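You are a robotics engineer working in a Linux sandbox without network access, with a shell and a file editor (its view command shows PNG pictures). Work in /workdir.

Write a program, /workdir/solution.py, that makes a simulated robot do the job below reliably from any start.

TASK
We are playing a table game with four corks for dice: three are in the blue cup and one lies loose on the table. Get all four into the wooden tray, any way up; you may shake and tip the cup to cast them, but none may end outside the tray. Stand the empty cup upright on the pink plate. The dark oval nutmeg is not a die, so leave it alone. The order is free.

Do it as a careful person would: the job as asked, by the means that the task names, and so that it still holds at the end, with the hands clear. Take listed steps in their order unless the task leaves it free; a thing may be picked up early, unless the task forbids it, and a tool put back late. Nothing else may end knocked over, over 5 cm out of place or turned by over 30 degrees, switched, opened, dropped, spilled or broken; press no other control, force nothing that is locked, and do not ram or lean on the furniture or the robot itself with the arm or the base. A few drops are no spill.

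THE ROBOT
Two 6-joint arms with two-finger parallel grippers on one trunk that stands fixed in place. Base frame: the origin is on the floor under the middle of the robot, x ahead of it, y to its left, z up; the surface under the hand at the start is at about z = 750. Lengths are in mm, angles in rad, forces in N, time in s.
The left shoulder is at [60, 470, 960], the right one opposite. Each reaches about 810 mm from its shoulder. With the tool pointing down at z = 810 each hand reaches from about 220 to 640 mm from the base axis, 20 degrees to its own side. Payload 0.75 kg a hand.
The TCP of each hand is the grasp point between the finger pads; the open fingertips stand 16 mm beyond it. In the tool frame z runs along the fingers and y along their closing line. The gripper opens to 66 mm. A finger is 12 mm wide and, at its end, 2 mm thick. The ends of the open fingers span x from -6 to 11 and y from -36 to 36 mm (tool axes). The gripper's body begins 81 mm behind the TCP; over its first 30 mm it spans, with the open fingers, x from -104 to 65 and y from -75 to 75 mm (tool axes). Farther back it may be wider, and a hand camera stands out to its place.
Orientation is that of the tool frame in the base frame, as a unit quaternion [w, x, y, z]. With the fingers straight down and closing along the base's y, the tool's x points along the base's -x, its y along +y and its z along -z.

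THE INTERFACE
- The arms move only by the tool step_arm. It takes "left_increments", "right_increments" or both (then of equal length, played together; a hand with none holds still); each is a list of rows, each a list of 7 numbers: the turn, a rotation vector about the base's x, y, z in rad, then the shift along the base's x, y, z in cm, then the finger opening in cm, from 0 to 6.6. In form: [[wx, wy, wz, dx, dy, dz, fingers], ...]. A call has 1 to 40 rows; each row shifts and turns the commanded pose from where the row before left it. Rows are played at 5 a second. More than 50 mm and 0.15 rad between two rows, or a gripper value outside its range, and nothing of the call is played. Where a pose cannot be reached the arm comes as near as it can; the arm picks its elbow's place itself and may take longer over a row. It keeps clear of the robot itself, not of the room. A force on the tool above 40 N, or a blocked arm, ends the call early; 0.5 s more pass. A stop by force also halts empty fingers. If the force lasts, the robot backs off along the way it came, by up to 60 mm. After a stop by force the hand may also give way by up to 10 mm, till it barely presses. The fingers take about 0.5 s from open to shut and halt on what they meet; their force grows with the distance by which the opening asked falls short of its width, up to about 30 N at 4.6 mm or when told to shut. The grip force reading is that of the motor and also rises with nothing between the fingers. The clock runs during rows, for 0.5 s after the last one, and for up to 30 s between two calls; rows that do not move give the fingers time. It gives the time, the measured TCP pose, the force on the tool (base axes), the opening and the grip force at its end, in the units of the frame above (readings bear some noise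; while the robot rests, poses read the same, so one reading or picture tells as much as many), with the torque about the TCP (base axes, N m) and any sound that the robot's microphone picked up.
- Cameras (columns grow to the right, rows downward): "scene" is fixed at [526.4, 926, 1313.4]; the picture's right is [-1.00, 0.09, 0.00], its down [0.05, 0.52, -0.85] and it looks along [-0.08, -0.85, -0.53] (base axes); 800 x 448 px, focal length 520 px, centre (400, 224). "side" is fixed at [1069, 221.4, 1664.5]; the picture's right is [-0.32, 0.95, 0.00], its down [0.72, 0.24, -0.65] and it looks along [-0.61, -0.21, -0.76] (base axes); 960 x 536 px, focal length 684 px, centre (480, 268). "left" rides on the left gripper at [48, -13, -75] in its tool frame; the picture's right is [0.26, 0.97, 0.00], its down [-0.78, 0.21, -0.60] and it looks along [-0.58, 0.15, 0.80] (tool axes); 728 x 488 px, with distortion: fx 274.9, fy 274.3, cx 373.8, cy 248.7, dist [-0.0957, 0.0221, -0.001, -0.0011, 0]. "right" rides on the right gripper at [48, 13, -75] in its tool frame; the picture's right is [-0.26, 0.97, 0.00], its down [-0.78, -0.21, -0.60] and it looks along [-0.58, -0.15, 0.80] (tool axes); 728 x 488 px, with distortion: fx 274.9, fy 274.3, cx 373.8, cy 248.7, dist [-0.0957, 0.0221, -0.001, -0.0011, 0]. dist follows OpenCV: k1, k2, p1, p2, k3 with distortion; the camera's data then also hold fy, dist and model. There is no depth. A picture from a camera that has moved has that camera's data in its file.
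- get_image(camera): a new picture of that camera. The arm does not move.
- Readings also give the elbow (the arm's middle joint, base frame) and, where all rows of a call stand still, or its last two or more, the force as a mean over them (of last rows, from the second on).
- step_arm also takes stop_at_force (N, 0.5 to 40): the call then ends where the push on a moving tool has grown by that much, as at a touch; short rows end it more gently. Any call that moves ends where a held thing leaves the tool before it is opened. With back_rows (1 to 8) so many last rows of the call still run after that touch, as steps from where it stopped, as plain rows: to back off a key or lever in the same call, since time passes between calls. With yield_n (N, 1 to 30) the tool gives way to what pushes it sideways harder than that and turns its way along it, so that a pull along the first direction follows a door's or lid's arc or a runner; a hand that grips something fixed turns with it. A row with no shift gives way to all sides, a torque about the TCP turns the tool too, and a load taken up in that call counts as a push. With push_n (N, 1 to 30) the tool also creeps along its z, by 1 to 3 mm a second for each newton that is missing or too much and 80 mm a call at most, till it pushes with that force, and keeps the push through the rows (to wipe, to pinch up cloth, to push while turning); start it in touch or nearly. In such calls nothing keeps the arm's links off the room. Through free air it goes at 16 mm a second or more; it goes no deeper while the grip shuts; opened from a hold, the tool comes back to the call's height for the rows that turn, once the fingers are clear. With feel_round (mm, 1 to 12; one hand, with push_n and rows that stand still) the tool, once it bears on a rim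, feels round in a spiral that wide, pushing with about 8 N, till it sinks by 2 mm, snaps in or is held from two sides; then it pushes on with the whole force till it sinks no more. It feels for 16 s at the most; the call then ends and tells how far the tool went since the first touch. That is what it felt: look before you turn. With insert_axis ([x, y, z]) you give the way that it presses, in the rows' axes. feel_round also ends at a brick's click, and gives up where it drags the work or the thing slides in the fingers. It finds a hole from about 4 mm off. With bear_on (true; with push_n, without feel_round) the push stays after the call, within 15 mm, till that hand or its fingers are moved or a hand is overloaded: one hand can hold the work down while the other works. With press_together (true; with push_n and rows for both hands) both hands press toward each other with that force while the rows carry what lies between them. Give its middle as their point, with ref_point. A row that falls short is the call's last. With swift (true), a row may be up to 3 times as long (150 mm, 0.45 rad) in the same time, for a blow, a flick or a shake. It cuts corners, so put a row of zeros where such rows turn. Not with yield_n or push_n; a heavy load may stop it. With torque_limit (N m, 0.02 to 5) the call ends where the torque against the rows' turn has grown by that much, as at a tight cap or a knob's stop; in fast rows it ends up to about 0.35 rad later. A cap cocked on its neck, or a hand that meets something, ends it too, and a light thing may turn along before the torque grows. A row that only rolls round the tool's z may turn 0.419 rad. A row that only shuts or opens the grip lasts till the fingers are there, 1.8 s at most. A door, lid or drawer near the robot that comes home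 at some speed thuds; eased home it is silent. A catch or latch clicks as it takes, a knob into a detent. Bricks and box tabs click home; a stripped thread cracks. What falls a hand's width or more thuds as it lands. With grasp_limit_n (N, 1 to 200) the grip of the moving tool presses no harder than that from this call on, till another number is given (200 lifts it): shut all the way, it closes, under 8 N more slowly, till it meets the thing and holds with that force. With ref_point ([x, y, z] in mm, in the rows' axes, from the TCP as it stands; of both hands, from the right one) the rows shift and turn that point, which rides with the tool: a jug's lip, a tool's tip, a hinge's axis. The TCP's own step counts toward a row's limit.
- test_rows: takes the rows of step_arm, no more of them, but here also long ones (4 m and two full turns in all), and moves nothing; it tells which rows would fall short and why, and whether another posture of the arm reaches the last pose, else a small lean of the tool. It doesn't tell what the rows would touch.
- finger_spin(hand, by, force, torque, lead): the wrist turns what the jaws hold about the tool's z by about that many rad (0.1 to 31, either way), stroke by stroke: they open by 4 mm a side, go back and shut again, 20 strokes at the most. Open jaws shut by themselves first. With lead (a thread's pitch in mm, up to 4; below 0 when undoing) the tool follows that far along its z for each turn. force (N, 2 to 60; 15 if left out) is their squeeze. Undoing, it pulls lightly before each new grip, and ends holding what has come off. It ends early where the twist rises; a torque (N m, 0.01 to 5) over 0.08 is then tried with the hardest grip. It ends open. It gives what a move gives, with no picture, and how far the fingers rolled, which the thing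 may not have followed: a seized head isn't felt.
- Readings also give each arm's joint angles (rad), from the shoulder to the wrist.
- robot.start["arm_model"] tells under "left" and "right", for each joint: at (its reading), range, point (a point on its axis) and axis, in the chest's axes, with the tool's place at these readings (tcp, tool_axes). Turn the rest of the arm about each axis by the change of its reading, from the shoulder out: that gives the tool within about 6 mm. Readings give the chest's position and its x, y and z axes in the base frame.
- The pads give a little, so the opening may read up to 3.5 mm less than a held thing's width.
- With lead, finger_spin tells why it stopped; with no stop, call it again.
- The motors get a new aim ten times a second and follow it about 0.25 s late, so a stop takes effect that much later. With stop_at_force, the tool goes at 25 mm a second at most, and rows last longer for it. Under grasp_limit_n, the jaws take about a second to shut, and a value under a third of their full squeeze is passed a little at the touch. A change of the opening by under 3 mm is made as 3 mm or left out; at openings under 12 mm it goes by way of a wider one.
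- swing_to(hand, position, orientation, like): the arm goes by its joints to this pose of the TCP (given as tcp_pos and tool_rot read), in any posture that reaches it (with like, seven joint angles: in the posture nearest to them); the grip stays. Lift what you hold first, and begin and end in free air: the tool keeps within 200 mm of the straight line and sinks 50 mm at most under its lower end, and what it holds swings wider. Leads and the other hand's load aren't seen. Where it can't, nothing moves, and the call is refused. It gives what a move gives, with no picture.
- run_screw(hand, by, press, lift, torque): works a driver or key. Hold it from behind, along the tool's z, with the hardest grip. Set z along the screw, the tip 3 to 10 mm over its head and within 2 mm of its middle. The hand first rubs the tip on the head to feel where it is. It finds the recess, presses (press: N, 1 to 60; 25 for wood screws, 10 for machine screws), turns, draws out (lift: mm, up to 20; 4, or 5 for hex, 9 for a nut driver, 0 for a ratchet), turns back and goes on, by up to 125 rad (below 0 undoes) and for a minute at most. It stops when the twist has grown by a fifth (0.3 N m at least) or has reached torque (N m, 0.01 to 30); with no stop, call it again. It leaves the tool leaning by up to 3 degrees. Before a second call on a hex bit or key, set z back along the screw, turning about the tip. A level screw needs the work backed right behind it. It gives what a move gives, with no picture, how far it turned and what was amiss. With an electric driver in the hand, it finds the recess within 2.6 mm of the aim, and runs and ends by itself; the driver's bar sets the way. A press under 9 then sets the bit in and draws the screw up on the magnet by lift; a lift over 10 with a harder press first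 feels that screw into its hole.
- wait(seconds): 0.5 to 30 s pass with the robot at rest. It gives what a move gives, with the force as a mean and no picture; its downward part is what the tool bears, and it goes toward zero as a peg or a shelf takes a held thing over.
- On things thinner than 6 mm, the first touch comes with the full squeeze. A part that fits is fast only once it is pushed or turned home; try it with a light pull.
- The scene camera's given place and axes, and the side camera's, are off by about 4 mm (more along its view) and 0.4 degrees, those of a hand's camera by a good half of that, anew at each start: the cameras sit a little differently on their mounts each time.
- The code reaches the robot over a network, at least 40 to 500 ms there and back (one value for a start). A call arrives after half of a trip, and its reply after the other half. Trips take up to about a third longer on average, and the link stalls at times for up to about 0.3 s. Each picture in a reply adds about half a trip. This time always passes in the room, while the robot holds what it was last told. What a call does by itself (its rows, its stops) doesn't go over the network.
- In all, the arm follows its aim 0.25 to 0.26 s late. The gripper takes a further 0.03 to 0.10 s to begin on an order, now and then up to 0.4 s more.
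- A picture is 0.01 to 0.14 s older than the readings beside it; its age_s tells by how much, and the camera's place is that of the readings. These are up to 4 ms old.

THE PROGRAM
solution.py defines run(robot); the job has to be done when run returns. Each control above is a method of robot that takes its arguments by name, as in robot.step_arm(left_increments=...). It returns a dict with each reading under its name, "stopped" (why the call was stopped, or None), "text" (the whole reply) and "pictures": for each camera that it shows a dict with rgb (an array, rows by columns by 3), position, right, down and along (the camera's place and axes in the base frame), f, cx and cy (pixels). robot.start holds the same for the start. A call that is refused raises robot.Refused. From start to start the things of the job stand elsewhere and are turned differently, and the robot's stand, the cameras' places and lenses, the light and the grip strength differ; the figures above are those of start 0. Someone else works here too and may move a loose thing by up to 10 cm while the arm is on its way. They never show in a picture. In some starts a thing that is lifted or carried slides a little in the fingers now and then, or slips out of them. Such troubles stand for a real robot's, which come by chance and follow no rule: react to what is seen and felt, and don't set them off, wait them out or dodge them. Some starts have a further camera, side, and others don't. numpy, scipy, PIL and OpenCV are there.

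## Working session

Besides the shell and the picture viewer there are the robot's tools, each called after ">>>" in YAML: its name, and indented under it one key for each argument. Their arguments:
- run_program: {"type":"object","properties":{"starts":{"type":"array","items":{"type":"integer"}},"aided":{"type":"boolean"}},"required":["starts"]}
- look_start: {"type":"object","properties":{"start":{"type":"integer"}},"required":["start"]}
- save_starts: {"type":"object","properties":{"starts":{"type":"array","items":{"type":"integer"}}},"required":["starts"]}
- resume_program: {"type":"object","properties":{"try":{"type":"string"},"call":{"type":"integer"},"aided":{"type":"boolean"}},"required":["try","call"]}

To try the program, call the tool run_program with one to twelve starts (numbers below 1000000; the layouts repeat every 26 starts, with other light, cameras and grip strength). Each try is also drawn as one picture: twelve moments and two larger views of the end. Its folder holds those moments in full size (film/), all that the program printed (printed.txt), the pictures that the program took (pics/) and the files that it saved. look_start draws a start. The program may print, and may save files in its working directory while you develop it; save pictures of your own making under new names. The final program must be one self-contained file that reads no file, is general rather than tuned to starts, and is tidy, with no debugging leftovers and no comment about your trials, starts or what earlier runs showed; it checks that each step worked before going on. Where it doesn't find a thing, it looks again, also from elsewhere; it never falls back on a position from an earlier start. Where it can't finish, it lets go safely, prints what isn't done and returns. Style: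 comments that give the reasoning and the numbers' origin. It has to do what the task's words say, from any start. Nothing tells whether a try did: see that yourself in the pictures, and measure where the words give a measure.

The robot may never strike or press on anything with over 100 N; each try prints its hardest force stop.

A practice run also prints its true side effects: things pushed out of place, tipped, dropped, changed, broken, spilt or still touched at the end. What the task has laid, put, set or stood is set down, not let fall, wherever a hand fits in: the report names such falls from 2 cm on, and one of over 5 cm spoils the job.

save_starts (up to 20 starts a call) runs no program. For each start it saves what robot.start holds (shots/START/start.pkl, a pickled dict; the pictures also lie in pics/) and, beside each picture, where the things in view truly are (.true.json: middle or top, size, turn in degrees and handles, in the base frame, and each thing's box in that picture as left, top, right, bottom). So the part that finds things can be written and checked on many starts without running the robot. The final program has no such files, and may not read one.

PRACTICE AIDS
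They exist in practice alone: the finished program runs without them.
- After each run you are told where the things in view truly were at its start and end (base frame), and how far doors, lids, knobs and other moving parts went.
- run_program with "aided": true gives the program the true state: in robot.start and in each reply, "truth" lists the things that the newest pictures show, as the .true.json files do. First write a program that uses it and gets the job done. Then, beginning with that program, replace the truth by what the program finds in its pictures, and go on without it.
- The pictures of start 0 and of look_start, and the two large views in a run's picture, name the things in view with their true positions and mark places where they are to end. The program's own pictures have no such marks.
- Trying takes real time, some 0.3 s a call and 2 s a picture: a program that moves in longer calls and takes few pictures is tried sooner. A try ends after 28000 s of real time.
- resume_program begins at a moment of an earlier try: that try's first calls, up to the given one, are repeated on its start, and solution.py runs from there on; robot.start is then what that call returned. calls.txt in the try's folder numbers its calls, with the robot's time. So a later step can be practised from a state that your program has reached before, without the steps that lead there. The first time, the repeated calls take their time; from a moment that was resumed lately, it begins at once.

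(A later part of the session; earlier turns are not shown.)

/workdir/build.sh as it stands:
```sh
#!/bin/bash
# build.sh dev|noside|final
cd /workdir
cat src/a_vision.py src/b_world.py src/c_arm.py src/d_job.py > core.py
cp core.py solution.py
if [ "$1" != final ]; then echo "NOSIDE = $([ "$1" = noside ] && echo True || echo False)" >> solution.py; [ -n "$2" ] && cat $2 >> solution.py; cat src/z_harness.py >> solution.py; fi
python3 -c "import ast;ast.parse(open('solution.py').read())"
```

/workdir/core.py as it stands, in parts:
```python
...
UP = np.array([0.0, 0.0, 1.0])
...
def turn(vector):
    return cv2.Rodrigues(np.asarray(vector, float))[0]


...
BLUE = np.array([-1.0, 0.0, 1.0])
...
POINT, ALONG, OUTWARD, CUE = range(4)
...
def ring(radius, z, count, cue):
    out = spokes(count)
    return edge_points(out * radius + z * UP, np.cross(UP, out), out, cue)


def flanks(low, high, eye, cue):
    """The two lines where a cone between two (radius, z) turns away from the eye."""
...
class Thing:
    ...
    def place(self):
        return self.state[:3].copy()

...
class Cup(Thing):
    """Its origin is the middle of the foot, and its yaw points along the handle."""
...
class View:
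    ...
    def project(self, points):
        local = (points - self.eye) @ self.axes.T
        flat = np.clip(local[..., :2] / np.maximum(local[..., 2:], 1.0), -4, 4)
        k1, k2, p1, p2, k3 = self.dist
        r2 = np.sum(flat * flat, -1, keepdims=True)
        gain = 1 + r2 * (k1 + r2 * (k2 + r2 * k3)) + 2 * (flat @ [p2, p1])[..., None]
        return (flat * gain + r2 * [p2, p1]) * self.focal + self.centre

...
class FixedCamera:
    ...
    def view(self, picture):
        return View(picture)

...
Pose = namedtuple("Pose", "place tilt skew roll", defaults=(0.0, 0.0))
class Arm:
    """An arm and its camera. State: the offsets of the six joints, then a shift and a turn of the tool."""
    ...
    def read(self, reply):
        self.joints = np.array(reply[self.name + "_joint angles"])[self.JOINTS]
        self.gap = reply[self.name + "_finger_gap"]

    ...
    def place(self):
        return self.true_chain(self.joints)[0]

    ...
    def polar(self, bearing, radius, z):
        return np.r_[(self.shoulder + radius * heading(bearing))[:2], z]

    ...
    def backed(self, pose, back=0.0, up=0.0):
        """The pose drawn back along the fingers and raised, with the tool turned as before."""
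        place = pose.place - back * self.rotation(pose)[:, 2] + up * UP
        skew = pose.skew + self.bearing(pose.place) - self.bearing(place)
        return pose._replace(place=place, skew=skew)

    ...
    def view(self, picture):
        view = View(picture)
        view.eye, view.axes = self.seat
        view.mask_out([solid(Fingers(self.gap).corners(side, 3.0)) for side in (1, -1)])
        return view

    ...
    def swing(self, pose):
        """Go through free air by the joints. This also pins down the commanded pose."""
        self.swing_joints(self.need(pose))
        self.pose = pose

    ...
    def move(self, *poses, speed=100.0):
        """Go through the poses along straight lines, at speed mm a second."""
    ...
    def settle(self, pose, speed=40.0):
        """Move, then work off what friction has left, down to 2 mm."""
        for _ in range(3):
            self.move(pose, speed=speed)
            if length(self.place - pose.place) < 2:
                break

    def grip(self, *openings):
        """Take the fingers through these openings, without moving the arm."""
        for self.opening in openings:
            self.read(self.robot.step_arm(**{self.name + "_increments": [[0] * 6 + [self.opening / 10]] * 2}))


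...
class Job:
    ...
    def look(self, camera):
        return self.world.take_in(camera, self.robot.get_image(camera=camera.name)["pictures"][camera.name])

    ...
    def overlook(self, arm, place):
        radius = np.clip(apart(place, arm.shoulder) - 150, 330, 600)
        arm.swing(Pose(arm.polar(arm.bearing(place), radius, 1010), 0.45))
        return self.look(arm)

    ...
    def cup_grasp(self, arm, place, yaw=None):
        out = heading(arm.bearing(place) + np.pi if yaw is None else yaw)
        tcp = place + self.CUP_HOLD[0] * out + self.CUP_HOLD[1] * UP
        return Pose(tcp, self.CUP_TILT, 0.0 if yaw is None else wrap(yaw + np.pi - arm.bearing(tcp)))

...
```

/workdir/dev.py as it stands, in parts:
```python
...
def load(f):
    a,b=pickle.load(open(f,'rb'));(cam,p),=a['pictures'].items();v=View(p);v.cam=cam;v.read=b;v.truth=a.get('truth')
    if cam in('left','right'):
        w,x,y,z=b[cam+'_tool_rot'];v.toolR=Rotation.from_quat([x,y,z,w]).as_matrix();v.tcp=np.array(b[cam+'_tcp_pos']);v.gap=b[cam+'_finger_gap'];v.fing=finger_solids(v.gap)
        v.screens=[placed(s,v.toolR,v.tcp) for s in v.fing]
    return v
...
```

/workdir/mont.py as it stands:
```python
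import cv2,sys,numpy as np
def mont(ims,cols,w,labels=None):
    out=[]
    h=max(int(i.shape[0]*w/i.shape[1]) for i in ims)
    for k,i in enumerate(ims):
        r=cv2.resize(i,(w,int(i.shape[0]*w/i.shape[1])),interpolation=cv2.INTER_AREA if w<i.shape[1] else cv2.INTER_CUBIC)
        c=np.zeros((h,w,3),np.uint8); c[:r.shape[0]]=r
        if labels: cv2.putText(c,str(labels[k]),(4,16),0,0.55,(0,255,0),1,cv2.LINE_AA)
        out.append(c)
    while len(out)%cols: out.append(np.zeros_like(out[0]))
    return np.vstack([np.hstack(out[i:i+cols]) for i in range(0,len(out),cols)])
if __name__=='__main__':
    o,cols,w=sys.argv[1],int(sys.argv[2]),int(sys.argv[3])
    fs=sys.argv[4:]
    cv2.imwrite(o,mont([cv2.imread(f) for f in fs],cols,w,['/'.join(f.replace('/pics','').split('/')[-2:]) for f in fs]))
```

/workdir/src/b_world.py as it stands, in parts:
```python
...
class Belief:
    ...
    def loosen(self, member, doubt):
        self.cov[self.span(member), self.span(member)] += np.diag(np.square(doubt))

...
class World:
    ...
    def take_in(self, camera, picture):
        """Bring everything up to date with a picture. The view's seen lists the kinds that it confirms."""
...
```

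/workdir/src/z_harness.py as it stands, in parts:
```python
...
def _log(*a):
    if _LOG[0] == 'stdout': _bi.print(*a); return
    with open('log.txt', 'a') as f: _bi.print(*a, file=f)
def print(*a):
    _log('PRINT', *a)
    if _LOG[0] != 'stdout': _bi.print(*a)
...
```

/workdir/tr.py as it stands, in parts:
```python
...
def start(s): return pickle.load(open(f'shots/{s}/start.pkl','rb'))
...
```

View /workdir/runs/008_start3/film.png

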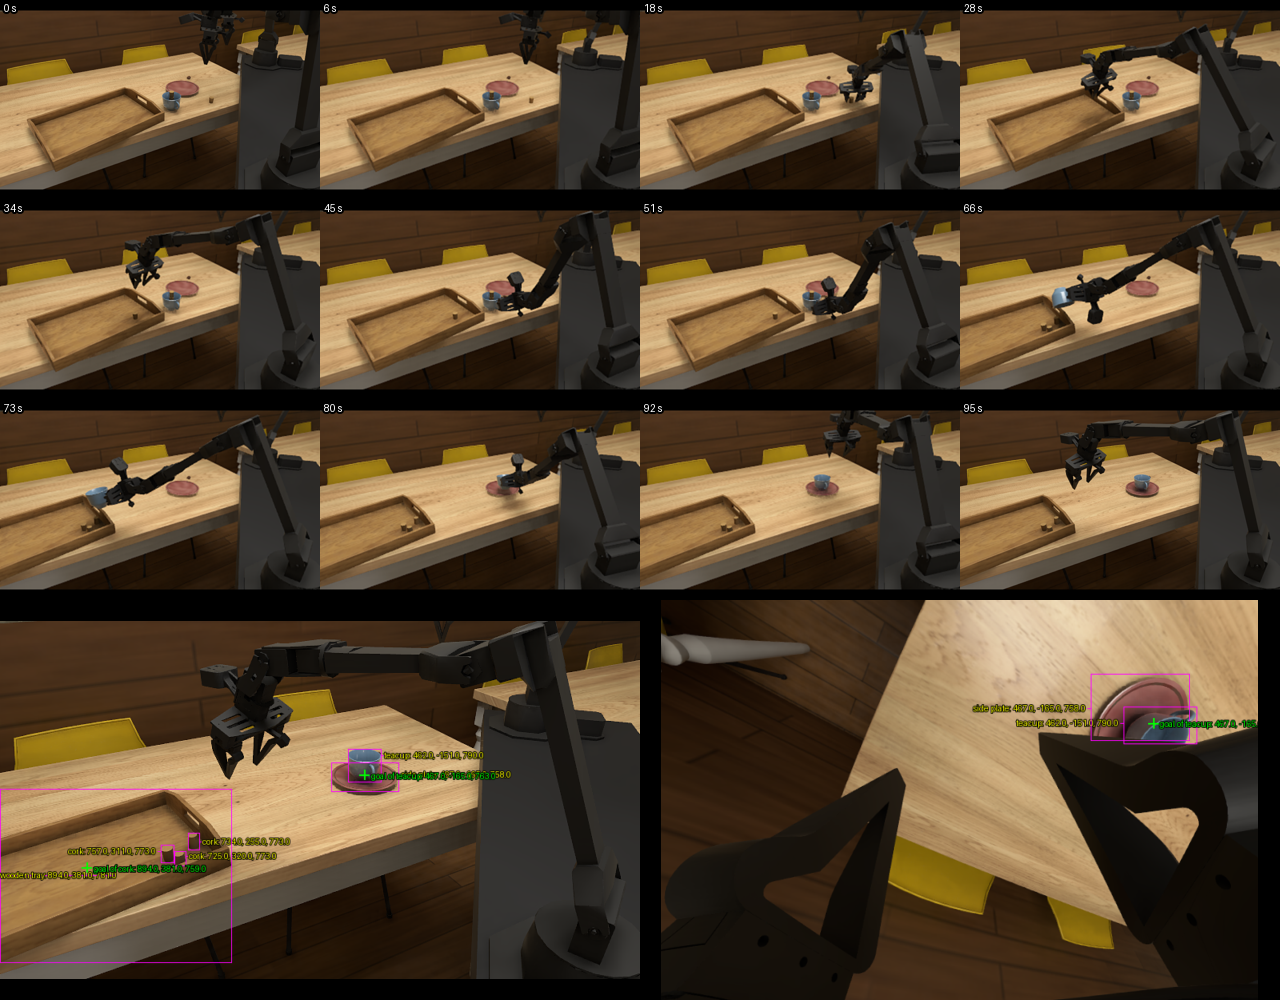

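```bash
cd /workdir; for s in 0 7 21; do echo == $s; sed -n '/> pick_cup/,$p' runs/008_start$s/log.txt | grep -E "TRUE|step_|settled|^>" | cut -c1-170 | sed -n '5,30p'; done
```

```text
== 0
    settled [ 0.2 -0.4  0.3] at [363.6  76.  796.2] [1.13, 0.12, 0.0]
  31 step_ l t57.6 [370  81 796] q [ 55  36 125  13 -47  -2] F [-5  5  8] gap 14.0  
  32 step_ l t59.1 [371  81 796] q [ 55  36 125  13 -47  -2] F [-5  6  4] gap 3.8  
      TRUE cork 402 37 824 2 44; cork 403 36 769 2 44; cork 403 37 797 2 44; teac 394 46 783 2 134;
> cast
  33 step_ l t62.0 [368  83 875] q [ 52  20 128   0 -32   2] F [  4  -7 -13] gap 3.5  
      TRUE cork 395 35 846 1 38; cork 395 35 874 1 38; cork 395 35 902 1 38; teac 387 45 861 1 128;
  35 step_ l t67.7 [622 228 878] q [ 23  34 100   0 -18   3] F [-15   6   3] gap 3.5  
      TRUE cork 669 198 851 1 66; cork 669 198 879 1 66; cork 669 198 907 1 66; teac 657 203 866 1 156;
  37 step_ l t75.2 [620 224 916] q [ 24  29 100   5 -14 158] F [  0   0 -12] gap 3.5  
      TRUE cork 643 251 773 180 101; cork 644 273 773 180 124; cork 686 332 769 86 143; teac 651 202 893 125 166;
  39 step_ l t82.2 [624 230 917] q [ 23  29  99  -1 -12   3] F [-9  4 -4] gap 3.5  
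      TRUE teac 659 207 904 1 159;
> stand_cup
  40 step_ l t86.7 [364  24 882] q [ 56  25 118  -1 -27   3] F [-7 11  6] gap 3.5  
      TRUE teac 382 -14 866 1 126;
      TRUE teac 382 -14 867 1 126;
  42 step_ l t89.6 [414 -54 846] q [ 56  41  94  -1 -19   4] F [-10  14   4] gap 3.5  
      TRUE teac 431 -93 830 1 125;
  44 step_ l t93.1 [435 -86 805] q [ 56  52  82   0 -18   3] F [-10  14   8] gap 3.5  
      TRUE teac 452 -124 790 1 125;
  46 step_ l t95.1 [435 -86 803] q [ 56  52  82   0 -18   3] F [-7 12  7] gap 13.6  
      TRUE teac 453 -125 790 0 125;
  47 step_ l t96.6 [435 -86 803] q [ 56  52  82   0 -18   3] F [-3  7  7] gap 39.5  
  48 step_ l t99.5 [370  14 928] q [ 56  19 115   0 -18   3] F [  9 -12  -8] gap 39.5  
> survey
== 7
    settled [-0.2  0.5 -1.1] at [368.3   4.9 795.2] [1.13, 0.2, 0.0]
  32 step_ l t56.4 [362   3 791] q [ 62  41 111  23 -38 -12] F [-7 10  8] gap 14.0  
  33 step_ l t57.8 [362   3 791] q [ 62  41 111  23 -38 -12] F [-7 10  9] gap 5.1  
      TRUE cork 403 -36 768 0 45; cork 403 -36 796 0 45; cork 403 -36 824 0 45;
> cast
  34 step_ l t60.6 [361   7 871] q [ 57  27 115  -2 -25   1] F [  7 -13 -13] gap 3.5  
      TRUE cork 391 -36 840 6 34; cork 392 -38 868 6 34; cork 394 -41 896 6 34; teac 384 -26 857 6 124;
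  36 step_ l t66.5 [619 206 874] q [ 25  35  98  -3 -17   2] F [-17   5   3] gap 3.5  
      TRUE cork 666 188 841 6 65; cork 669 186 869 6 65; cork 672 185 897 6 65; teac 656 193 858 6 155;
  38 step_ l t73.7 [621 207 908] q [ 25  31  98   1 -12 159] F [ -2   0 -11] gap 3.9  ['heard: thud']
      TRUE cork 656 234 769 86 166; cork 664 259 773 180 -162; cork 691 295 773 0 90; teac 657 193 892 130 164;
  40 step_ l t80.5 [621 208 910] q [ 25  31  97  -2 -12   1] F [  3   1 -10] gap 3.9  
      TRUE teac 658 195 893 6 156;
> stand_cup
  41 step_ l t85.2 [361 -24 877] q [ 58  30 108  -1 -21   1] F [-8 15  3] gap 3.9  
      TRUE teac 383 -58 863 6 122;
  43 step_ l t88.0 [ 410 -105  837] q [ 58  48  81  -2 -12   1] F [-11  18   5] gap 3.9  
      TRUE teac 432 -139 824 6 122;
  45 step_ l t91.5 [ 430 -138  798] q [ 59  59  66  -3 -10   2] F [-10  20  10] gap 3.5  
      TRUE teac 452 -174 790 0 122;
  47 step_ l t94.3 [ 429 -139  798] q [ 58  60  66  -4 -10   3] F [-4  3  1] gap 13.7  
      TRUE teac 452 -175 790 0 122;
  48 step_ l t96.2 [ 429 -139  798] q [ 58  59  66  -5 -10   4] F [ 3 -8 -1] gap 39.8  
  49 step_ l t99.0 [367 -37 922] q [ 59  26 104  -3 -14   1] F [  9 -15  -8] gap 39.8  
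> survey
  50 step_ l t101.2 [367 -37 922] q [ 59  26 104  -3 -14   2] F [ 1 -3  0] gap 65.5  
== 21
    settled [ 0.3  1.3 -1. ] at [430.   78.3 796.5] [1.13, 0.03, 0.0]
  31 step_ l t47.0 [439  87 796] q [ 46  39 117   5 -41  -3] F [-5  4  8] gap 14.1  
  32 step_ l t48.3 [440  87 796] q [ 46  39 117   5 -41  -3] F [-4  5  7] gap 5.5  
      TRUE cork 474 35 768 0 44; cork 474 35 796 0 44; cork 474 35 824 0 44; teac 465 45 783 0 134;
> cast
  33 step_ l t50.9 [437  87 878] q [ 46  25 119   1 -29  -1] F [  7  -8 -12] gap 5.5  
      TRUE cork 471 35 850 0 43; cork 471 35 878 0 43; cork 471 35 906 0 43; teac 462 44 865 0 133;
  35 step_ l t55.3 [636 240 881] q [ 22  35  98  -1 -17   1] F [-16   6   3] gap 5.5  
      TRUE cork 688 206 853 0 66; cork 688 206 881 0 66; cork 688 206 909 0 66; teac 676 211 868 0 156;
      TRUE cork 688 205 909 0 66;
  37 step_ l t62.1 [635 236 916] q [ 23  31  97   5 -13 156] F [ -2   0 -12] gap 5.5  ['heard: thud']
      TRUE cork 665 269 773 180 -171; cork 668 292 773 180 153; cork 708 348 769 86 136; teac 668 214 885 126 168;
  39 step_ l t68.6 [636 240 918] q [ 22  31  98   1 -13  -1] F [ 5 -1 -8] gap 5.5  
      TRUE teac 677 214 905 2 159;
> stand_cup
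  40 step_ l t72.6 [415  23 882] q [ 52  28 111   1 -24  -1] F [-8 11  5] gap 5.5  
      TRUE teac 437 -21 869 2 129;
  42 step_ l t75.1 [472 -50 845] q [ 52  46  85   1 -15  -1] F [-13  15   5] gap 5.5  
      TRUE teac 495 -94 832 2 129;
  44 step_ l t78.1 [497 -80 803] q [ 52  57  70   1 -13  -1] F [-7 11  8] gap 5.5  
      TRUE teac 519 -124 790 2 129;
  46 step_ l t80.5 [497 -81 803] q [ 52  57  70   1 -13  -1] F [-5  5  1] gap 14.4  
      TRUE teac 518 -126 790 0 130;
  47 step_ l t82.1 [497 -81 803] q [ 52  58  70   1 -13  -1] F [-5  4  1] gap 40.3  
  48 step_ l t84.8 [425  13 934] q [ 51  24 107   1 -16  -1] F [  9 -12  -7] gap 40.3  
> survey
```

```bash
cd /workdir && ls runs/008_start3/pics runs/008_start0/pics | grep png | tr '\n' ' '
```

```text
000_left.png 000_right.png 000_scene.png 000_side.png 004_left.png 006_left.png 010_left.png 012_left.png 016_left.png 026_left.png 029_left.png 033_left.png 035_left.png 038_left.png 043_left.png 046_left.png 049_left.png 053_left.png 056_left.png 058_left.png 066_left.png 069_left.png 000_left.png 000_right.png 000_scene.png 000_side.png 005_left.png 007_left.png 011_left.png 013_left.png 018_left.png 028_left.png 031_left.png 034_left.png 037_left.png 039_left.png 044_left.png 047_left.png 050_left.png 054_left.png 057_left.png 059_left.png 067_left.png 069_left.png 
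```

```bash
cd /workdir && python3 mont.py v/m.jpg 3 520 runs/008_start3/pics/0{37,39,44}_left.png runs/008_start0/pics/0{35,38,43}_left.png runs/008_start0/pics/0{46,49,69}_left.png
```

```text
(no output)
```

View /workdir/v/m.jpg

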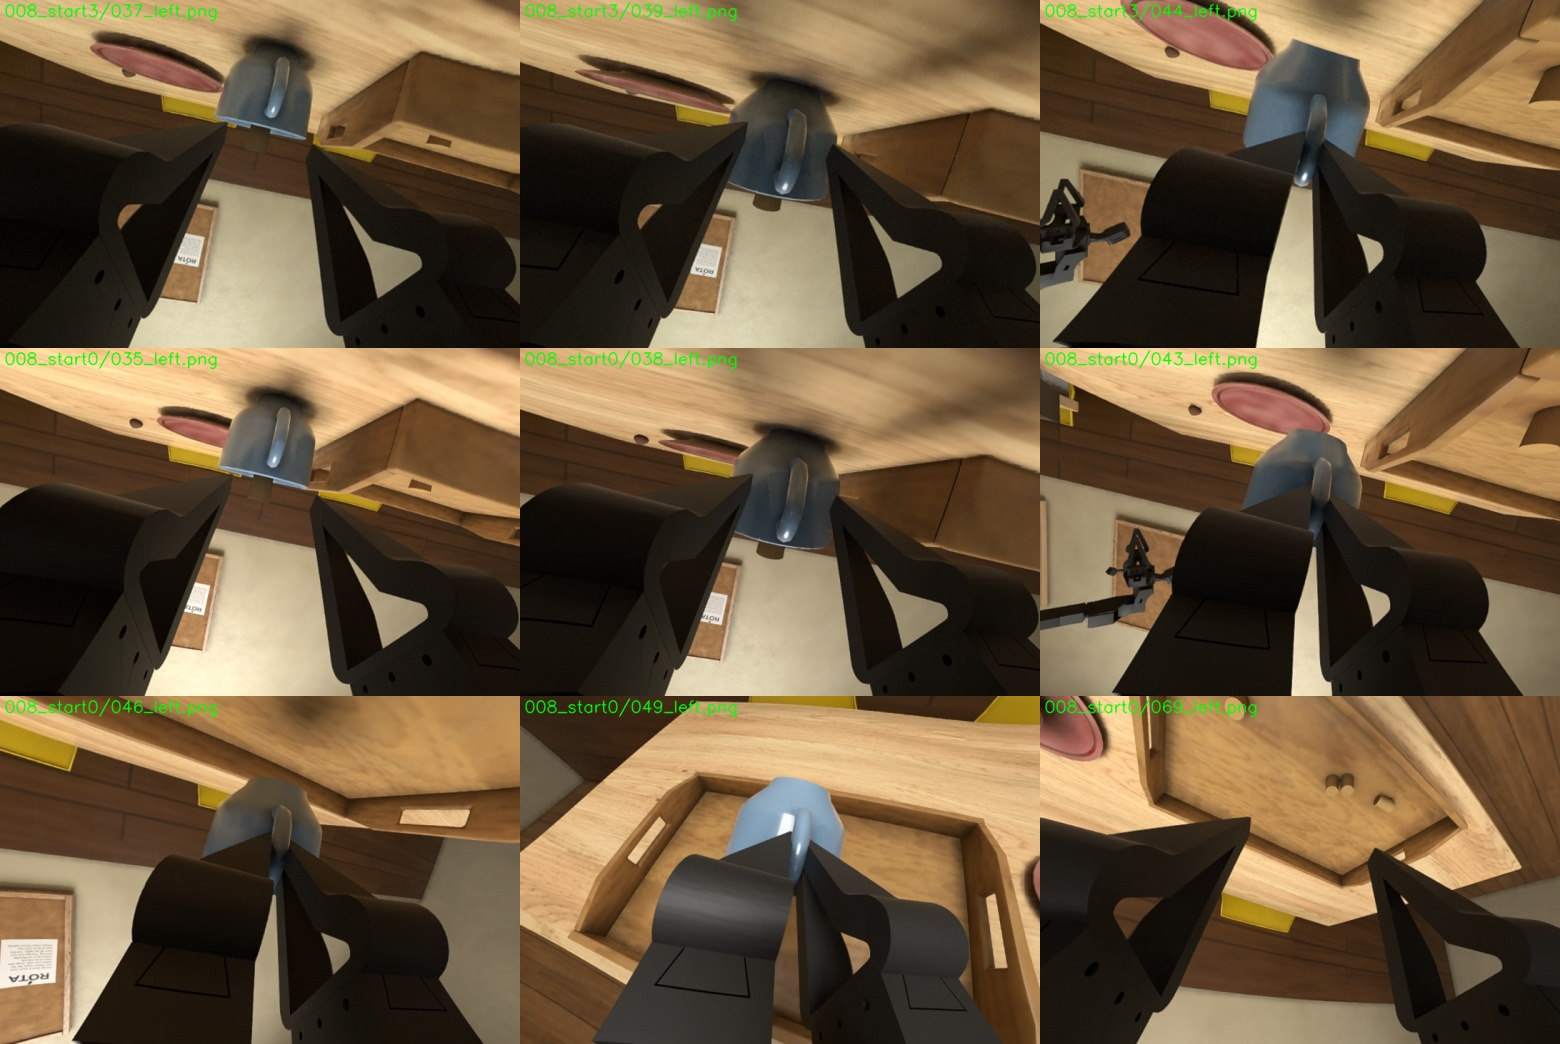

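```bash
cd /workdir && mkdir -p ex && cat > ex/grip.py <<'E'
def _do(self):
    world, arm = self.world, self.left
    for camera in self.fixed:
        world.take_in(camera, self.robot.start["pictures"][camera.name])
    self.right.swing(Pose(self.right.polar(0.0, 270, 1080), 0.0))
    arm.grip(66)
    self.overlook(arm, world.cup.place)
    world.cup.state[3] = np.radians(135)
    def tru():
        for c in self.robot.calls[::-1]:
            for t in c[2].get('truth') or []:
                if t['name'] == 'teacup': return t
    first = True
    for hold in [(58, 46), (58, 53), (62, 46), (58, 39), (58, 58), (55, 34), (62, 53), (62, 39), (58, 46)]:
        self.CUP_HOLD = hold
        world.cup.state[3] = np.radians(tru()['yaw'])
        grasp = self.cup_grasp(arm, world.cup.place, world.cup.yaw)
        if first: arm.swing(arm.backed(grasp, 90, 90)._replace(skew=0.0)); first = False
        arm.opening = 44
        arm.move(arm.backed(grasp, 50, 30))
        world.belief.loosen(world.cup, (8, 8, 0, 0))
        self.look(arm)
        grasp = self.cup_grasp(arm, world.cup.place, world.cup.yaw)
        arm.settle(grasp)
        arm.grip(14, 0)
        g0 = arm.gap; a = [tru()['tilt']]
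        arm.move(arm.backed(grasp, 0, 30), speed=50)
        a.append(tru()['tilt']); g1 = arm.gap
        for amp in (2, 4.5):
            arm.read(self.robot.step_arm(left_increments=[[0,0,0,0,0,amp,0],[0,0,0,0,0,-amp,0]]*3))
            a.append(tru()['tilt'])
        print(hold, g0, g1, arm.gap, [int(x) for x in a])
        arm.move(grasp, speed=40)
        arm.grip(14, 40)
Job.do = _do
E
./build.sh noside ex/grip.py
```

```text
(no output)
```

>>> run_program:
  starts: [3,7,9]
  aided: true

```text
start 3: the program ran to its end; ended at 158 s after 104 calls; force stops 0; side effects: none; picture: runs/009_start3/film.png
truly, at the start (base frame, mm): cork middle [303.0, -76.0, 764.0], turned -56.0 degrees; serving tray top [730.0, 250.0, 759.0], turned 57.0 degrees; cork middle [474.0, 35.0, 824.0], turned 45.0 degrees; cork middle [474.0, 35.0, 796.0], turned 45.0 degrees; cork middle [474.0, 35.0, 768.0], turned 45.0 degrees; teacup middle [464.0, 45.0, 783.0], turned 135.0 degrees; side plate middle [467.0, -165.0, 758.0], turned 41.0 degrees; nutmeg middle [462.0, -317.0, 758.0], turned 45.0 degrees
truly, at the end (base frame, mm): cork middle [303.0, -76.0, 764.0], turned -56.0 degrees; serving tray top [730.0, 250.0, 759.0], turned 57.0 degrees; cork middle [486.0, 16.0, 821.0], turned 20.0 degrees; cork middle [482.0, 23.0, 795.0], turned 28.0 degrees; teacup middle [462.0, 50.0, 783.0], turned 133.0 degrees; side plate middle [467.0, -165.0, 758.0], turned 41.0 degrees; wooden tray middle [730.0, 250.0, 781.0], turned 57.0 degrees; nutmeg middle [462.0, -317.0, 758.0], turned 45.0 degrees
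(58, 46) 5.2 4.1 4.1 [0, 12, 10, 12]
(58, 53) 5.5 5.5 5.5 [0, 1, 1, 1]
(62, 46) 5.5 5.5 5.5 [0, 1, 1, 0]
(58, 39) 5.5 5.5 5.5 [1, 0, 1, 1]
(58, 58) 5.5 5.5 5.5 [0, 1, 1, 1]
(55, 34) 5.5 5.5 5.5 [0, 0, 1, 1]
(62, 53) 5.5 5.5 5.5 [0, 1, 1, 1]
(62, 39) 5.5 5.5 5.5 [0, 0, 1, 1]
(58, 46) 3.7 3.7 3.7 [0, 0, 1, 1]

start 7: the program ran to its end; ended at 188 s after 106 calls; force stops 0; side effects: hatch cup tipped; picture: runs/009_start7/film.png
truly, at the start (base frame, mm): cork middle [247.0, -73.0, 764.0], turned 100.0 degrees; serving tray top [692.0, 185.0, 759.0], turned 59.0 degrees; cork middle [403.0, -35.0, 824.0], turned 45.0 degrees; cork middle [403.0, -35.0, 796.0], turned 45.0 degrees; cork middle [403.0, -35.0, 768.0], turned 45.0 degrees; teacup middle [394.0, -26.0, 783.0], turned 135.0 degrees; side plate middle [459.0, -186.0, 758.0], turned 129.0 degrees; nutmeg middle [391.0, -388.0, 758.0], turned 45.0 degrees
truly, at the end (base frame, mm): cork middle [247.0, -73.0, 764.0], turned 100.0 degrees; serving tray top [692.0, 185.0, 759.0], turned 59.0 degrees; cork middle [451.0, -77.0, 764.0], turned 63.0 degrees; cork middle [432.0, -52.0, 772.0], turned 12.0 degrees; teacup middle [411.0, -24.0, 795.0], turned 104.0 degrees; side plate middle [459.0, -186.0, 758.0], turned 129.0 degrees; nutmeg middle [391.0, -388.0, 758.0], turned 45.0 degrees; wooden tray middle [692.0, 185.0, 781.0], turned 59.0 degrees
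(58, 46) 5.5 5.5 5.5 [0, 22, 30, 30]
(58, 53) 5.5 5.5 5.5 [0, 12, 11, 16]
(62, 46) 5.5 5.5 5.5 [0, 9, 8, 8]
(58, 39) 5.5 5.5 5.5 [0, 0, 1, 2]
(58, 58) 5.5 5.5 5.5 [0, 0, 1, 1]
(55, 34) 5.5 5.5 5.5 [0, 0, 1, 1]
(62, 53) 5.5 5.5 5.5 [0, 0, 1, 1]
(62, 39) 5.5 5.5 5.5 [0, 1, 1, 1]
(58, 46) 5.5 5.5 5.5 [0, 23, 38, 44]

start 9: the program ran to its end; ended at 191 s after 104 calls; force stops 0; side effects: none; picture: runs/009_start9/film.png
truly, at the start (base frame, mm): cork middle [288.0, -9.0, 764.0], turned -35.0 degrees; serving tray top [658.0, 205.0, 759.0], turned 45.0 degrees; cork middle [403.0, 35.0, 824.0], turned 45.0 degrees; cork middle [403.0, 35.0, 796.0], turned 45.0 degrees; cork middle [403.0, 35.0, 768.0], turned 45.0 degrees; teacup middle [394.0, 45.0, 783.0], turned 135.0 degrees; side plate middle [444.0, -132.0, 758.0], turned -139.0 degrees; nutmeg middle [391.0, -317.0, 758.0], turned 45.0 degrees
truly, at the end (base frame, mm): cork middle [288.0, -9.0, 764.0], turned -35.0 degrees; serving tray top [658.0, 205.0, 759.0], turned 45.0 degrees; cork middle [445.0, -12.0, 764.0], turned 26.0 degrees; cork middle [394.0, 16.0, 793.0], turned 54.0 degrees; cork middle [408.0, 24.0, 771.0], turned 40.0 degrees; teacup middle [401.0, 39.0, 783.0], turned 129.0 degrees; side plate middle [444.0, -132.0, 758.0], turned -139.0 degrees; wooden tray middle [658.0, 205.0, 781.0], turned 45.0 degrees; nutmeg middle [391.0, -317.0, 758.0], turned 45.0 degrees
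(58, 46) 5.0 5.0 5.0 [0, 4, 3, 3]
(58, 53) 5.5 6.6 5.5 [0, 16, 15, 16]
(62, 46) 5.5 5.5 5.5 [0, 1, 1, 0]
(58, 39) 5.5 5.5 5.4 [0, 1, 1, 1]
(58, 58) 5.5 5.5 5.4 [1, 1, 1, 1]
(55, 34) 5.5 5.5 5.8 [0, 1, 22, 23]
(62, 53) 5.5 5.5 5.5 [0, 0, 1, 1]
(62, 39) 5.4 5.4 5.4 [0, 1, 1, 1]
(58, 46) 4.1 3.8 3.8 [2, 1, 3, 2]
```

```bash
cd /workdir && python3 - <<'E'
s=open('ex/grip.py').read()
s=s.replace("for hold in [(58, 46), (58, 53), (62, 46), (58, 39), (58, 58), (55, 34), (62, 53), (62, 39), (58, 46)]:",
"H = [(58, 39), (58, 58), (61, 37), (61, 56), (55, 61), (64, 41), (65, 52)]\n    rng = np.random.default_rng(int(abs(world.plate.place[0]) * 100) if world.plate else 1)\n    for hold in [H[i] for i in np.r_[rng.permutation(7), rng.permutation(7)]]:")
s=s.replace("print(hold, g0, g1, arm.gap, [int(x) for x in a])","_log('RES', hold, g0, g1, arm.gap, [int(x) for x in a])")
s=s.replace("        arm.move(grasp, speed=40)\n","        arm.move(grasp._replace(tilt=grasp.tilt + 0.1 * (a[-1] > 25)), speed=40)\n")
open('ex/grip.py','w').write(s)
E
./build.sh noside ex/grip.py
```

```text
(no output)
```

>>> run_program:
  starts: [3,7,9,11]
  aided: true

```text
start 3: the program ran to its end; ended at 244 s after 165 calls; force stops 0; side effects: none; picture: runs/010_start3/film.png
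truly, at the start (base frame, mm): cork middle [303.0, -76.0, 764.0], turned -56.0 degrees; serving tray top [730.0, 250.0, 759.0], turned 57.0 degrees; cork middle [474.0, 35.0, 824.0], turned 45.0 degrees; cork middle [474.0, 35.0, 796.0], turned 45.0 degrees; cork middle [474.0, 35.0, 768.0], turned 45.0 degrees; teacup middle [464.0, 45.0, 783.0], turned 135.0 degrees; side plate middle [467.0, -165.0, 758.0], turned 41.0 degrees; nutmeg middle [462.0, -317.0, 758.0], turned 45.0 degrees
truly, at the end (base frame, mm): cork middle [303.0, -76.0, 764.0], turned -56.0 degrees; serving tray top [730.0, 250.0, 759.0], turned 57.0 degrees; cork middle [470.0, 41.0, 824.0], turned 45.0 degrees; cork middle [470.0, 41.0, 796.0], turned 45.0 degrees; teacup middle [461.0, 50.0, 783.0], turned 135.0 degrees; side plate middle [467.0, -165.0, 758.0], turned 41.0 degrees; wooden tray middle [730.0, 250.0, 781.0], turned 57.0 degrees; nutmeg middle [462.0, -317.0, 758.0], turned 45.0 degrees

start 7: the program ran to its end; ended at 284 s after 159 calls; force stops 0; side effects: none; picture: runs/010_start7/film.png
truly, at the start (base frame, mm): cork middle [247.0, -73.0, 764.0], turned 100.0 degrees; serving tray top [692.0, 185.0, 759.0], turned 59.0 degrees; cork middle [403.0, -35.0, 824.0], turned 45.0 degrees; cork middle [403.0, -35.0, 796.0], turned 45.0 degrees; cork middle [403.0, -35.0, 768.0], turned 45.0 degrees; teacup middle [394.0, -26.0, 783.0], turned 135.0 degrees; side plate middle [459.0, -186.0, 758.0], turned 129.0 degrees; nutmeg middle [391.0, -388.0, 758.0], turned 45.0 degrees
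truly, at the end (base frame, mm): cork middle [247.0, -73.0, 764.0], turned 100.0 degrees; serving tray top [692.0, 185.0, 759.0], turned 59.0 degrees; cork middle [399.0, -33.0, 824.0], turned 34.0 degrees; cork middle [399.0, -33.0, 796.0], turned 34.0 degrees; teacup middle [392.0, -23.0, 783.0], turned 125.0 degrees; side plate middle [459.0, -186.0, 758.0], turned 129.0 degrees; nutmeg middle [391.0, -388.0, 758.0], turned 45.0 degrees; wooden tray middle [692.0, 185.0, 781.0], turned 59.0 degrees

start 9: the program ran to its end; ended at 104 s after 56 calls; force stops 0; side effects: none; picture: runs/010_start9/film.png
truly, at the start (base frame, mm): cork middle [288.0, -9.0, 764.0], turned -35.0 degrees; serving tray top [658.0, 205.0, 759.0], turned 45.0 degrees; cork middle [403.0, 35.0, 824.0], turned 45.0 degrees; cork middle [403.0, 35.0, 796.0], turned 45.0 degrees; cork middle [403.0, 35.0, 768.0], turned 45.0 degrees; teacup middle [394.0, 45.0, 783.0], turned 135.0 degrees; side plate middle [444.0, -132.0, 758.0], turned -139.0 degrees; nutmeg middle [391.0, -317.0, 758.0], turned 45.0 degrees
truly, at the end (base frame, mm): cork middle [288.0, -9.0, 764.0], turned -35.0 degrees; serving tray top [658.0, 205.0, 759.0], turned 45.0 degrees; cork middle [423.0, 33.0, 822.0], turned 25.0 degrees; cork middle [413.0, 35.0, 795.0], turned 38.0 degrees; cork middle [404.0, 45.0, 771.0], turned 38.0 degrees; teacup middle [389.0, 59.0, 783.0], turned 134.0 degrees; side plate middle [444.0, -132.0, 758.0], turned -139.0 degrees; wooden tray middle [658.0, 205.0, 781.0], turned 45.0 degrees; nutmeg middle [391.0, -317.0, 758.0], turned 45.0 degrees
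EXC tuck(f"the {self.name} arm stopped: {reply['stopped']}")
<run_path>.Stuck: the left arm stopped: stopped in row 4 (left hand): the held thing left the tool; the commanded pose is now the measured one

start 11: the program ran to its end; ended at 260 s after 159 calls; force stops 0; side effects: none; picture: runs/010_start11/film.png
truly, at the start (base frame, mm): cork middle [319.0, -15.0, 764.0], turned 125.0 degrees; serving tray top [728.0, 205.0, 759.0], turned 45.0 degrees; cork middle [474.0, 35.0, 824.0], turned 45.0 degrees; cork middle [474.0, 35.0, 796.0], turned 45.0 degrees; teacup middle [464.0, 45.0, 783.0], turned 135.0 degrees; side plate middle [515.0, -142.0, 758.0], turned 54.0 degrees; nutmeg middle [462.0, -317.0, 758.0], turned 45.0 degrees
truly, at the end (base frame, mm): cork middle [319.0, -15.0, 764.0], turned 125.0 degrees; serving tray top [728.0, 205.0, 759.0], turned 45.0 degrees; cork middle [492.0, 16.0, 821.0], turned 16.0 degrees; cork middle [485.0, 24.0, 795.0], turned 35.0 degrees; teacup middle [467.0, 52.0, 783.0], turned 124.0 degrees; side plate middle [515.0, -142.0, 758.0], turned 54.0 degrees; wooden tray middle [728.0, 205.0, 781.0], turned 45.0 degrees; nutmeg middle [462.0, -317.0, 758.0], turned 45.0 degrees
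```

```bash
cd /workdir && paste <(grep RES runs/010_start3/log.txt | cut -c5-) <(grep RES runs/010_start7/log.txt| cut -c5-) <(grep RES runs/010_start9/log.txt| cut -c5-) <(grep RES runs/010_start11/log.txt| cut -c5-) | tr -d ',' 
```

```text
(55 61) 5.5 5.5 5.5 [0 0 1 2]	(58 39) 5.5 5.5 5.5 [0 0 1 1]	(61 37) 5.4 5.4 5.4 [0 0 2 2]	(61 56) 5.4 5.4 5.4 [0 1 1 1]
(58 39) 5.5 5.5 5.5 [0 1 1 0]	(61 56) 5.5 5.5 5.5 [0 1 1 1]	(58 58) 5.4 5.4 5.4 [0 1 0 1]	(65 52) 5.8 5.8 5.8 [0 0 2 1]
(58 58) 5.5 5.5 5.5 [0 1 1 1]	(64 41) 5.5 5.5 5.5 [0 1 1 1]	(61 56) 5.5 5.5 5.4 [0 1 3 3]	(55 61) 5.4 5.4 5.4 [1 1 0 1]
(61 56) 5.5 5.5 5.5 [0 1 1 3]	(58 58) 5.5 5.5 5.5 [0 1 1 2]	(58 39) 5.4 5.4 5.4 [0 1 0 0]	(61 37) 5.4 5.4 5.4 [0 1 1 0]
(64 41) 5.5 5.5 5.5 [0 0 1 1]	(55 61) 5.5 5.5 5.5 [2 2 1 1]		(58 58) 5.4 5.4 5.4 [0 1 1 1]
(65 52) 5.5 5.5 5.5 [0 0 1 1]	(61 37) 5.5 5.5 5.5 [0 0 1 1]		(58 39) 5.4 5.4 5.4 [0 1 1 1]
(61 37) 5.5 5.5 5.5 [0 1 1 1]	(65 52) 5.5 5.5 5.5 [0 1 1 1]		(64 41) 5.4 5.4 5.4 [0 1 1 1]
(58 39) 5.5 5.5 5.5 [0 0 1 1]	(58 39) 5.5 5.5 5.5 [0 0 1 1]		(58 39) 5.4 5.4 5.4 [0 1 1 1]
(61 37) 5.5 5.5 5.5 [0 1 1 0]	(61 37) 5.5 5.5 5.5 [0 0 1 1]		(61 56) 5.4 5.4 5.4 [1 1 1 1]
(64 41) 5.5 5.5 5.5 [0 1 1 1]	(65 52) 5.5 5.5 5.5 [0 1 1 1]		(55 61) 5.4 5.4 5.4 [1 0 1 1]
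(61 56) 5.5 5.5 5.5 [0 1 1 1]	(64 41) 5.5 5.5 5.5 [0 1 1 1]		(61 37) 5.4 5.4 5.4 [0 1 1 0]
(58 58) 5.5 5.5 5.5 [0 1 1 1]	(58 58) 5.5 5.5 5.5 [0 1 1 1]		(65 52) 5.8 5.8 5.8 [0 0 2 2]
(55 61) 5.5 5.5 5.5 [2 2 1 0]	(55 61) 5.5 5.5 5.5 [2 2 1 1]		(58 58) 5.4 5.4 5.4 [0 1 1 1]
(65 52) 5.5 5.5 5.5 [0 1 1 1]	(61 56) 5.5 5.5 5.5 [0 0 1 2]		(64 41) 5.4 5.8 5.4 [0 8 7 7]
```

```bash
cd /workdir && grep -n -B12 -A1 "held thing left" runs/010_start9/log.txt | head -16 | cut -c1-220; python3 - <<'E'
import pickle
st,calls=pickle.load(open('/workdir/runs/010_start9/rec.pkl','rb'))
for c in calls[-3:]:
    print(c[2]['left_finger_force'], c[2]['left_finger_gap'])
for s in (3,7,11):
    st,calls=pickle.load(open(f'/workdir/runs/010_start{s}/rec.pkl','rb'))
    print(s,sorted({c[2]['left_finger_force'] for c in calls if 't' in c[2] and c[2]['left_finger_gap']<8}))
E
```

```text
79-  48 step_ l t89.1 [366  82 786] q [ 54  37 126   9 -47  -2] F [-6  7 11] gap 5.4  
80-      TRUE cork 405 39 768 0 43; cork 405 39 796 0 43; cork 405 39 824 0 43; teac 395 49 783 0 133;
81-  49 step_ l t91.8 [366  82 786] q [ 54  37 126   9 -47  -2] F [-1  0  3] gap 14.4  
82-      TRUE teac 396 49 783 0 133;
83-  50 step_ l t93.2 [366  82 786] q [ 54  37 126   9 -47  -2] F [0 0 2] gap 40.4  
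84-  51 step_ l t95.2 [331 123 850] q [ 55  20 140  10 -43  -3] F [  7  -8 -14] gap 44.4  
85-    look left 0.2s Tray[660.5 207.5 750.3]45 s0.89/0.62 Plate[ 449.4 -129.8  750.2]0 s0.95/0.58 Cup[407.8  40.5 750.4]133 s0.80/1.00 
86-  53 step_ l t98.7 [362  86 799] q [ 54  35 128   8 -47  -1] F [-7  6  9] gap 44.4  
87-    settled [ 0.3 -0.2 -0.1] at [363.5  88.1 802.4] [1.13, 0.08, 0.0]
88-  54 step_ l t100.2 [362  86 799] q [ 54  35 128   7 -47  -1] F [-7  7  6] gap 14.4  
89-  55 step_ l t101.6 [363  86 799] q [ 54  35 128   8 -47  -1] F [-3  6 10] gap 5.6  
90-      TRUE cork 406 40 768 0 43; cork 406 40 796 0 43; cork 406 40 824 0 43;
91:  56 step_ l t104.0 [363  87 828] q [ 54  29 129   8 -41  -3] F [ 2 -3  1] gap 0.0 stopped in row 4 (left hand): the held thing left the tool; the commanded pose is now the measured one ['stopped in row 4 (left hand):
92-      TRUE cork 404 45 771 28 38; cork 413 35 795 28 38; cork 423 33 822 28 25; teac 389 59 783 0 134;
--
96-         ~~~~^^^
0.2 14.4
29.5 5.6
21.0 0.0
3 [32.0, 32.2, 32.5, 32.6, 32.7, 32.8, 32.9, 33.0, 33.1, 33.2, 33.3, 33.4, 33.5, 33.6, 33.8]
7 [32.4, 32.5, 32.6, 32.7, 32.8, 32.9, 33.0, 33.1, 33.2, 33.3, 33.4, 33.6, 33.8]
11 [32.3, 32.5, 32.6, 32.7, 32.8, 32.9, 33.0, 33.1, 33.2, 33.3, 33.4, 33.5]
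```

```bash
cd /workdir && cat > t4.py <<'E'
from core import *
import pickle,sys
from mont import mont
class R: pass
def held(hold,tilt,sag):
    # cup pose in the tool frame
    Rt=turn(UP*np.pi)@turn([0,np.pi-(tilt+sag),0])   # tool in cup frame
    return Rt, np.array([hold[0],0,hold[1]])
ims=[]
for s,ks,sags in((0,(33,37),(1,1)),(21,(33,37),(0,1)),(3,(35,39),(27,16))):
    st,calls=pickle.load(open(f'runs/008_start{s}/rec.pkl','rb'))
    r=R(); r.start=st; a=Arm(r,'left')
    for k,sag in zip(ks,sags):
        a.read(calls[k-1][2]); v=a.view(calls[k][2]['pictures']['left'])
        Rt,p=held((58,46),1.13,np.radians(sag))
        v.eye,v.axes=p+Rt@v.eye,v.axes@Rt.T
        im=cv2.cvtColor(calls[k][2]['pictures']['left']['rgb'],cv2.COLOR_RGB2BGR)
        im=cv2.resize(im[30:270,270:510],None,fx=2,fy=2,interpolation=cv2.INTER_CUBIC)
        foot=ring(23,0,36,BLUE)
        e=np.concatenate([foot]+flanks((23,0),(24,5),v.eye,BLUE)+flanks((24,5),Cup.BELLY,v.eye,BLUE)+flanks(Cup.BELLY,(42.3,65.7),v.eye,BLUE))
        for q in v.project(e[:,POINT]): cv2.circle(im,tuple(np.rint((q-[270,30]+.25)*2).astype(int)),1,(0,255,0),-1)
        ims.append(im)
cv2.imwrite('v/m.jpg',mont([ims[i] for i in (0,2,4,1,3,5)],3,480))
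E
OMP_NUM_THREADS=1 python3 t4.py
```

```text
(no output)
```

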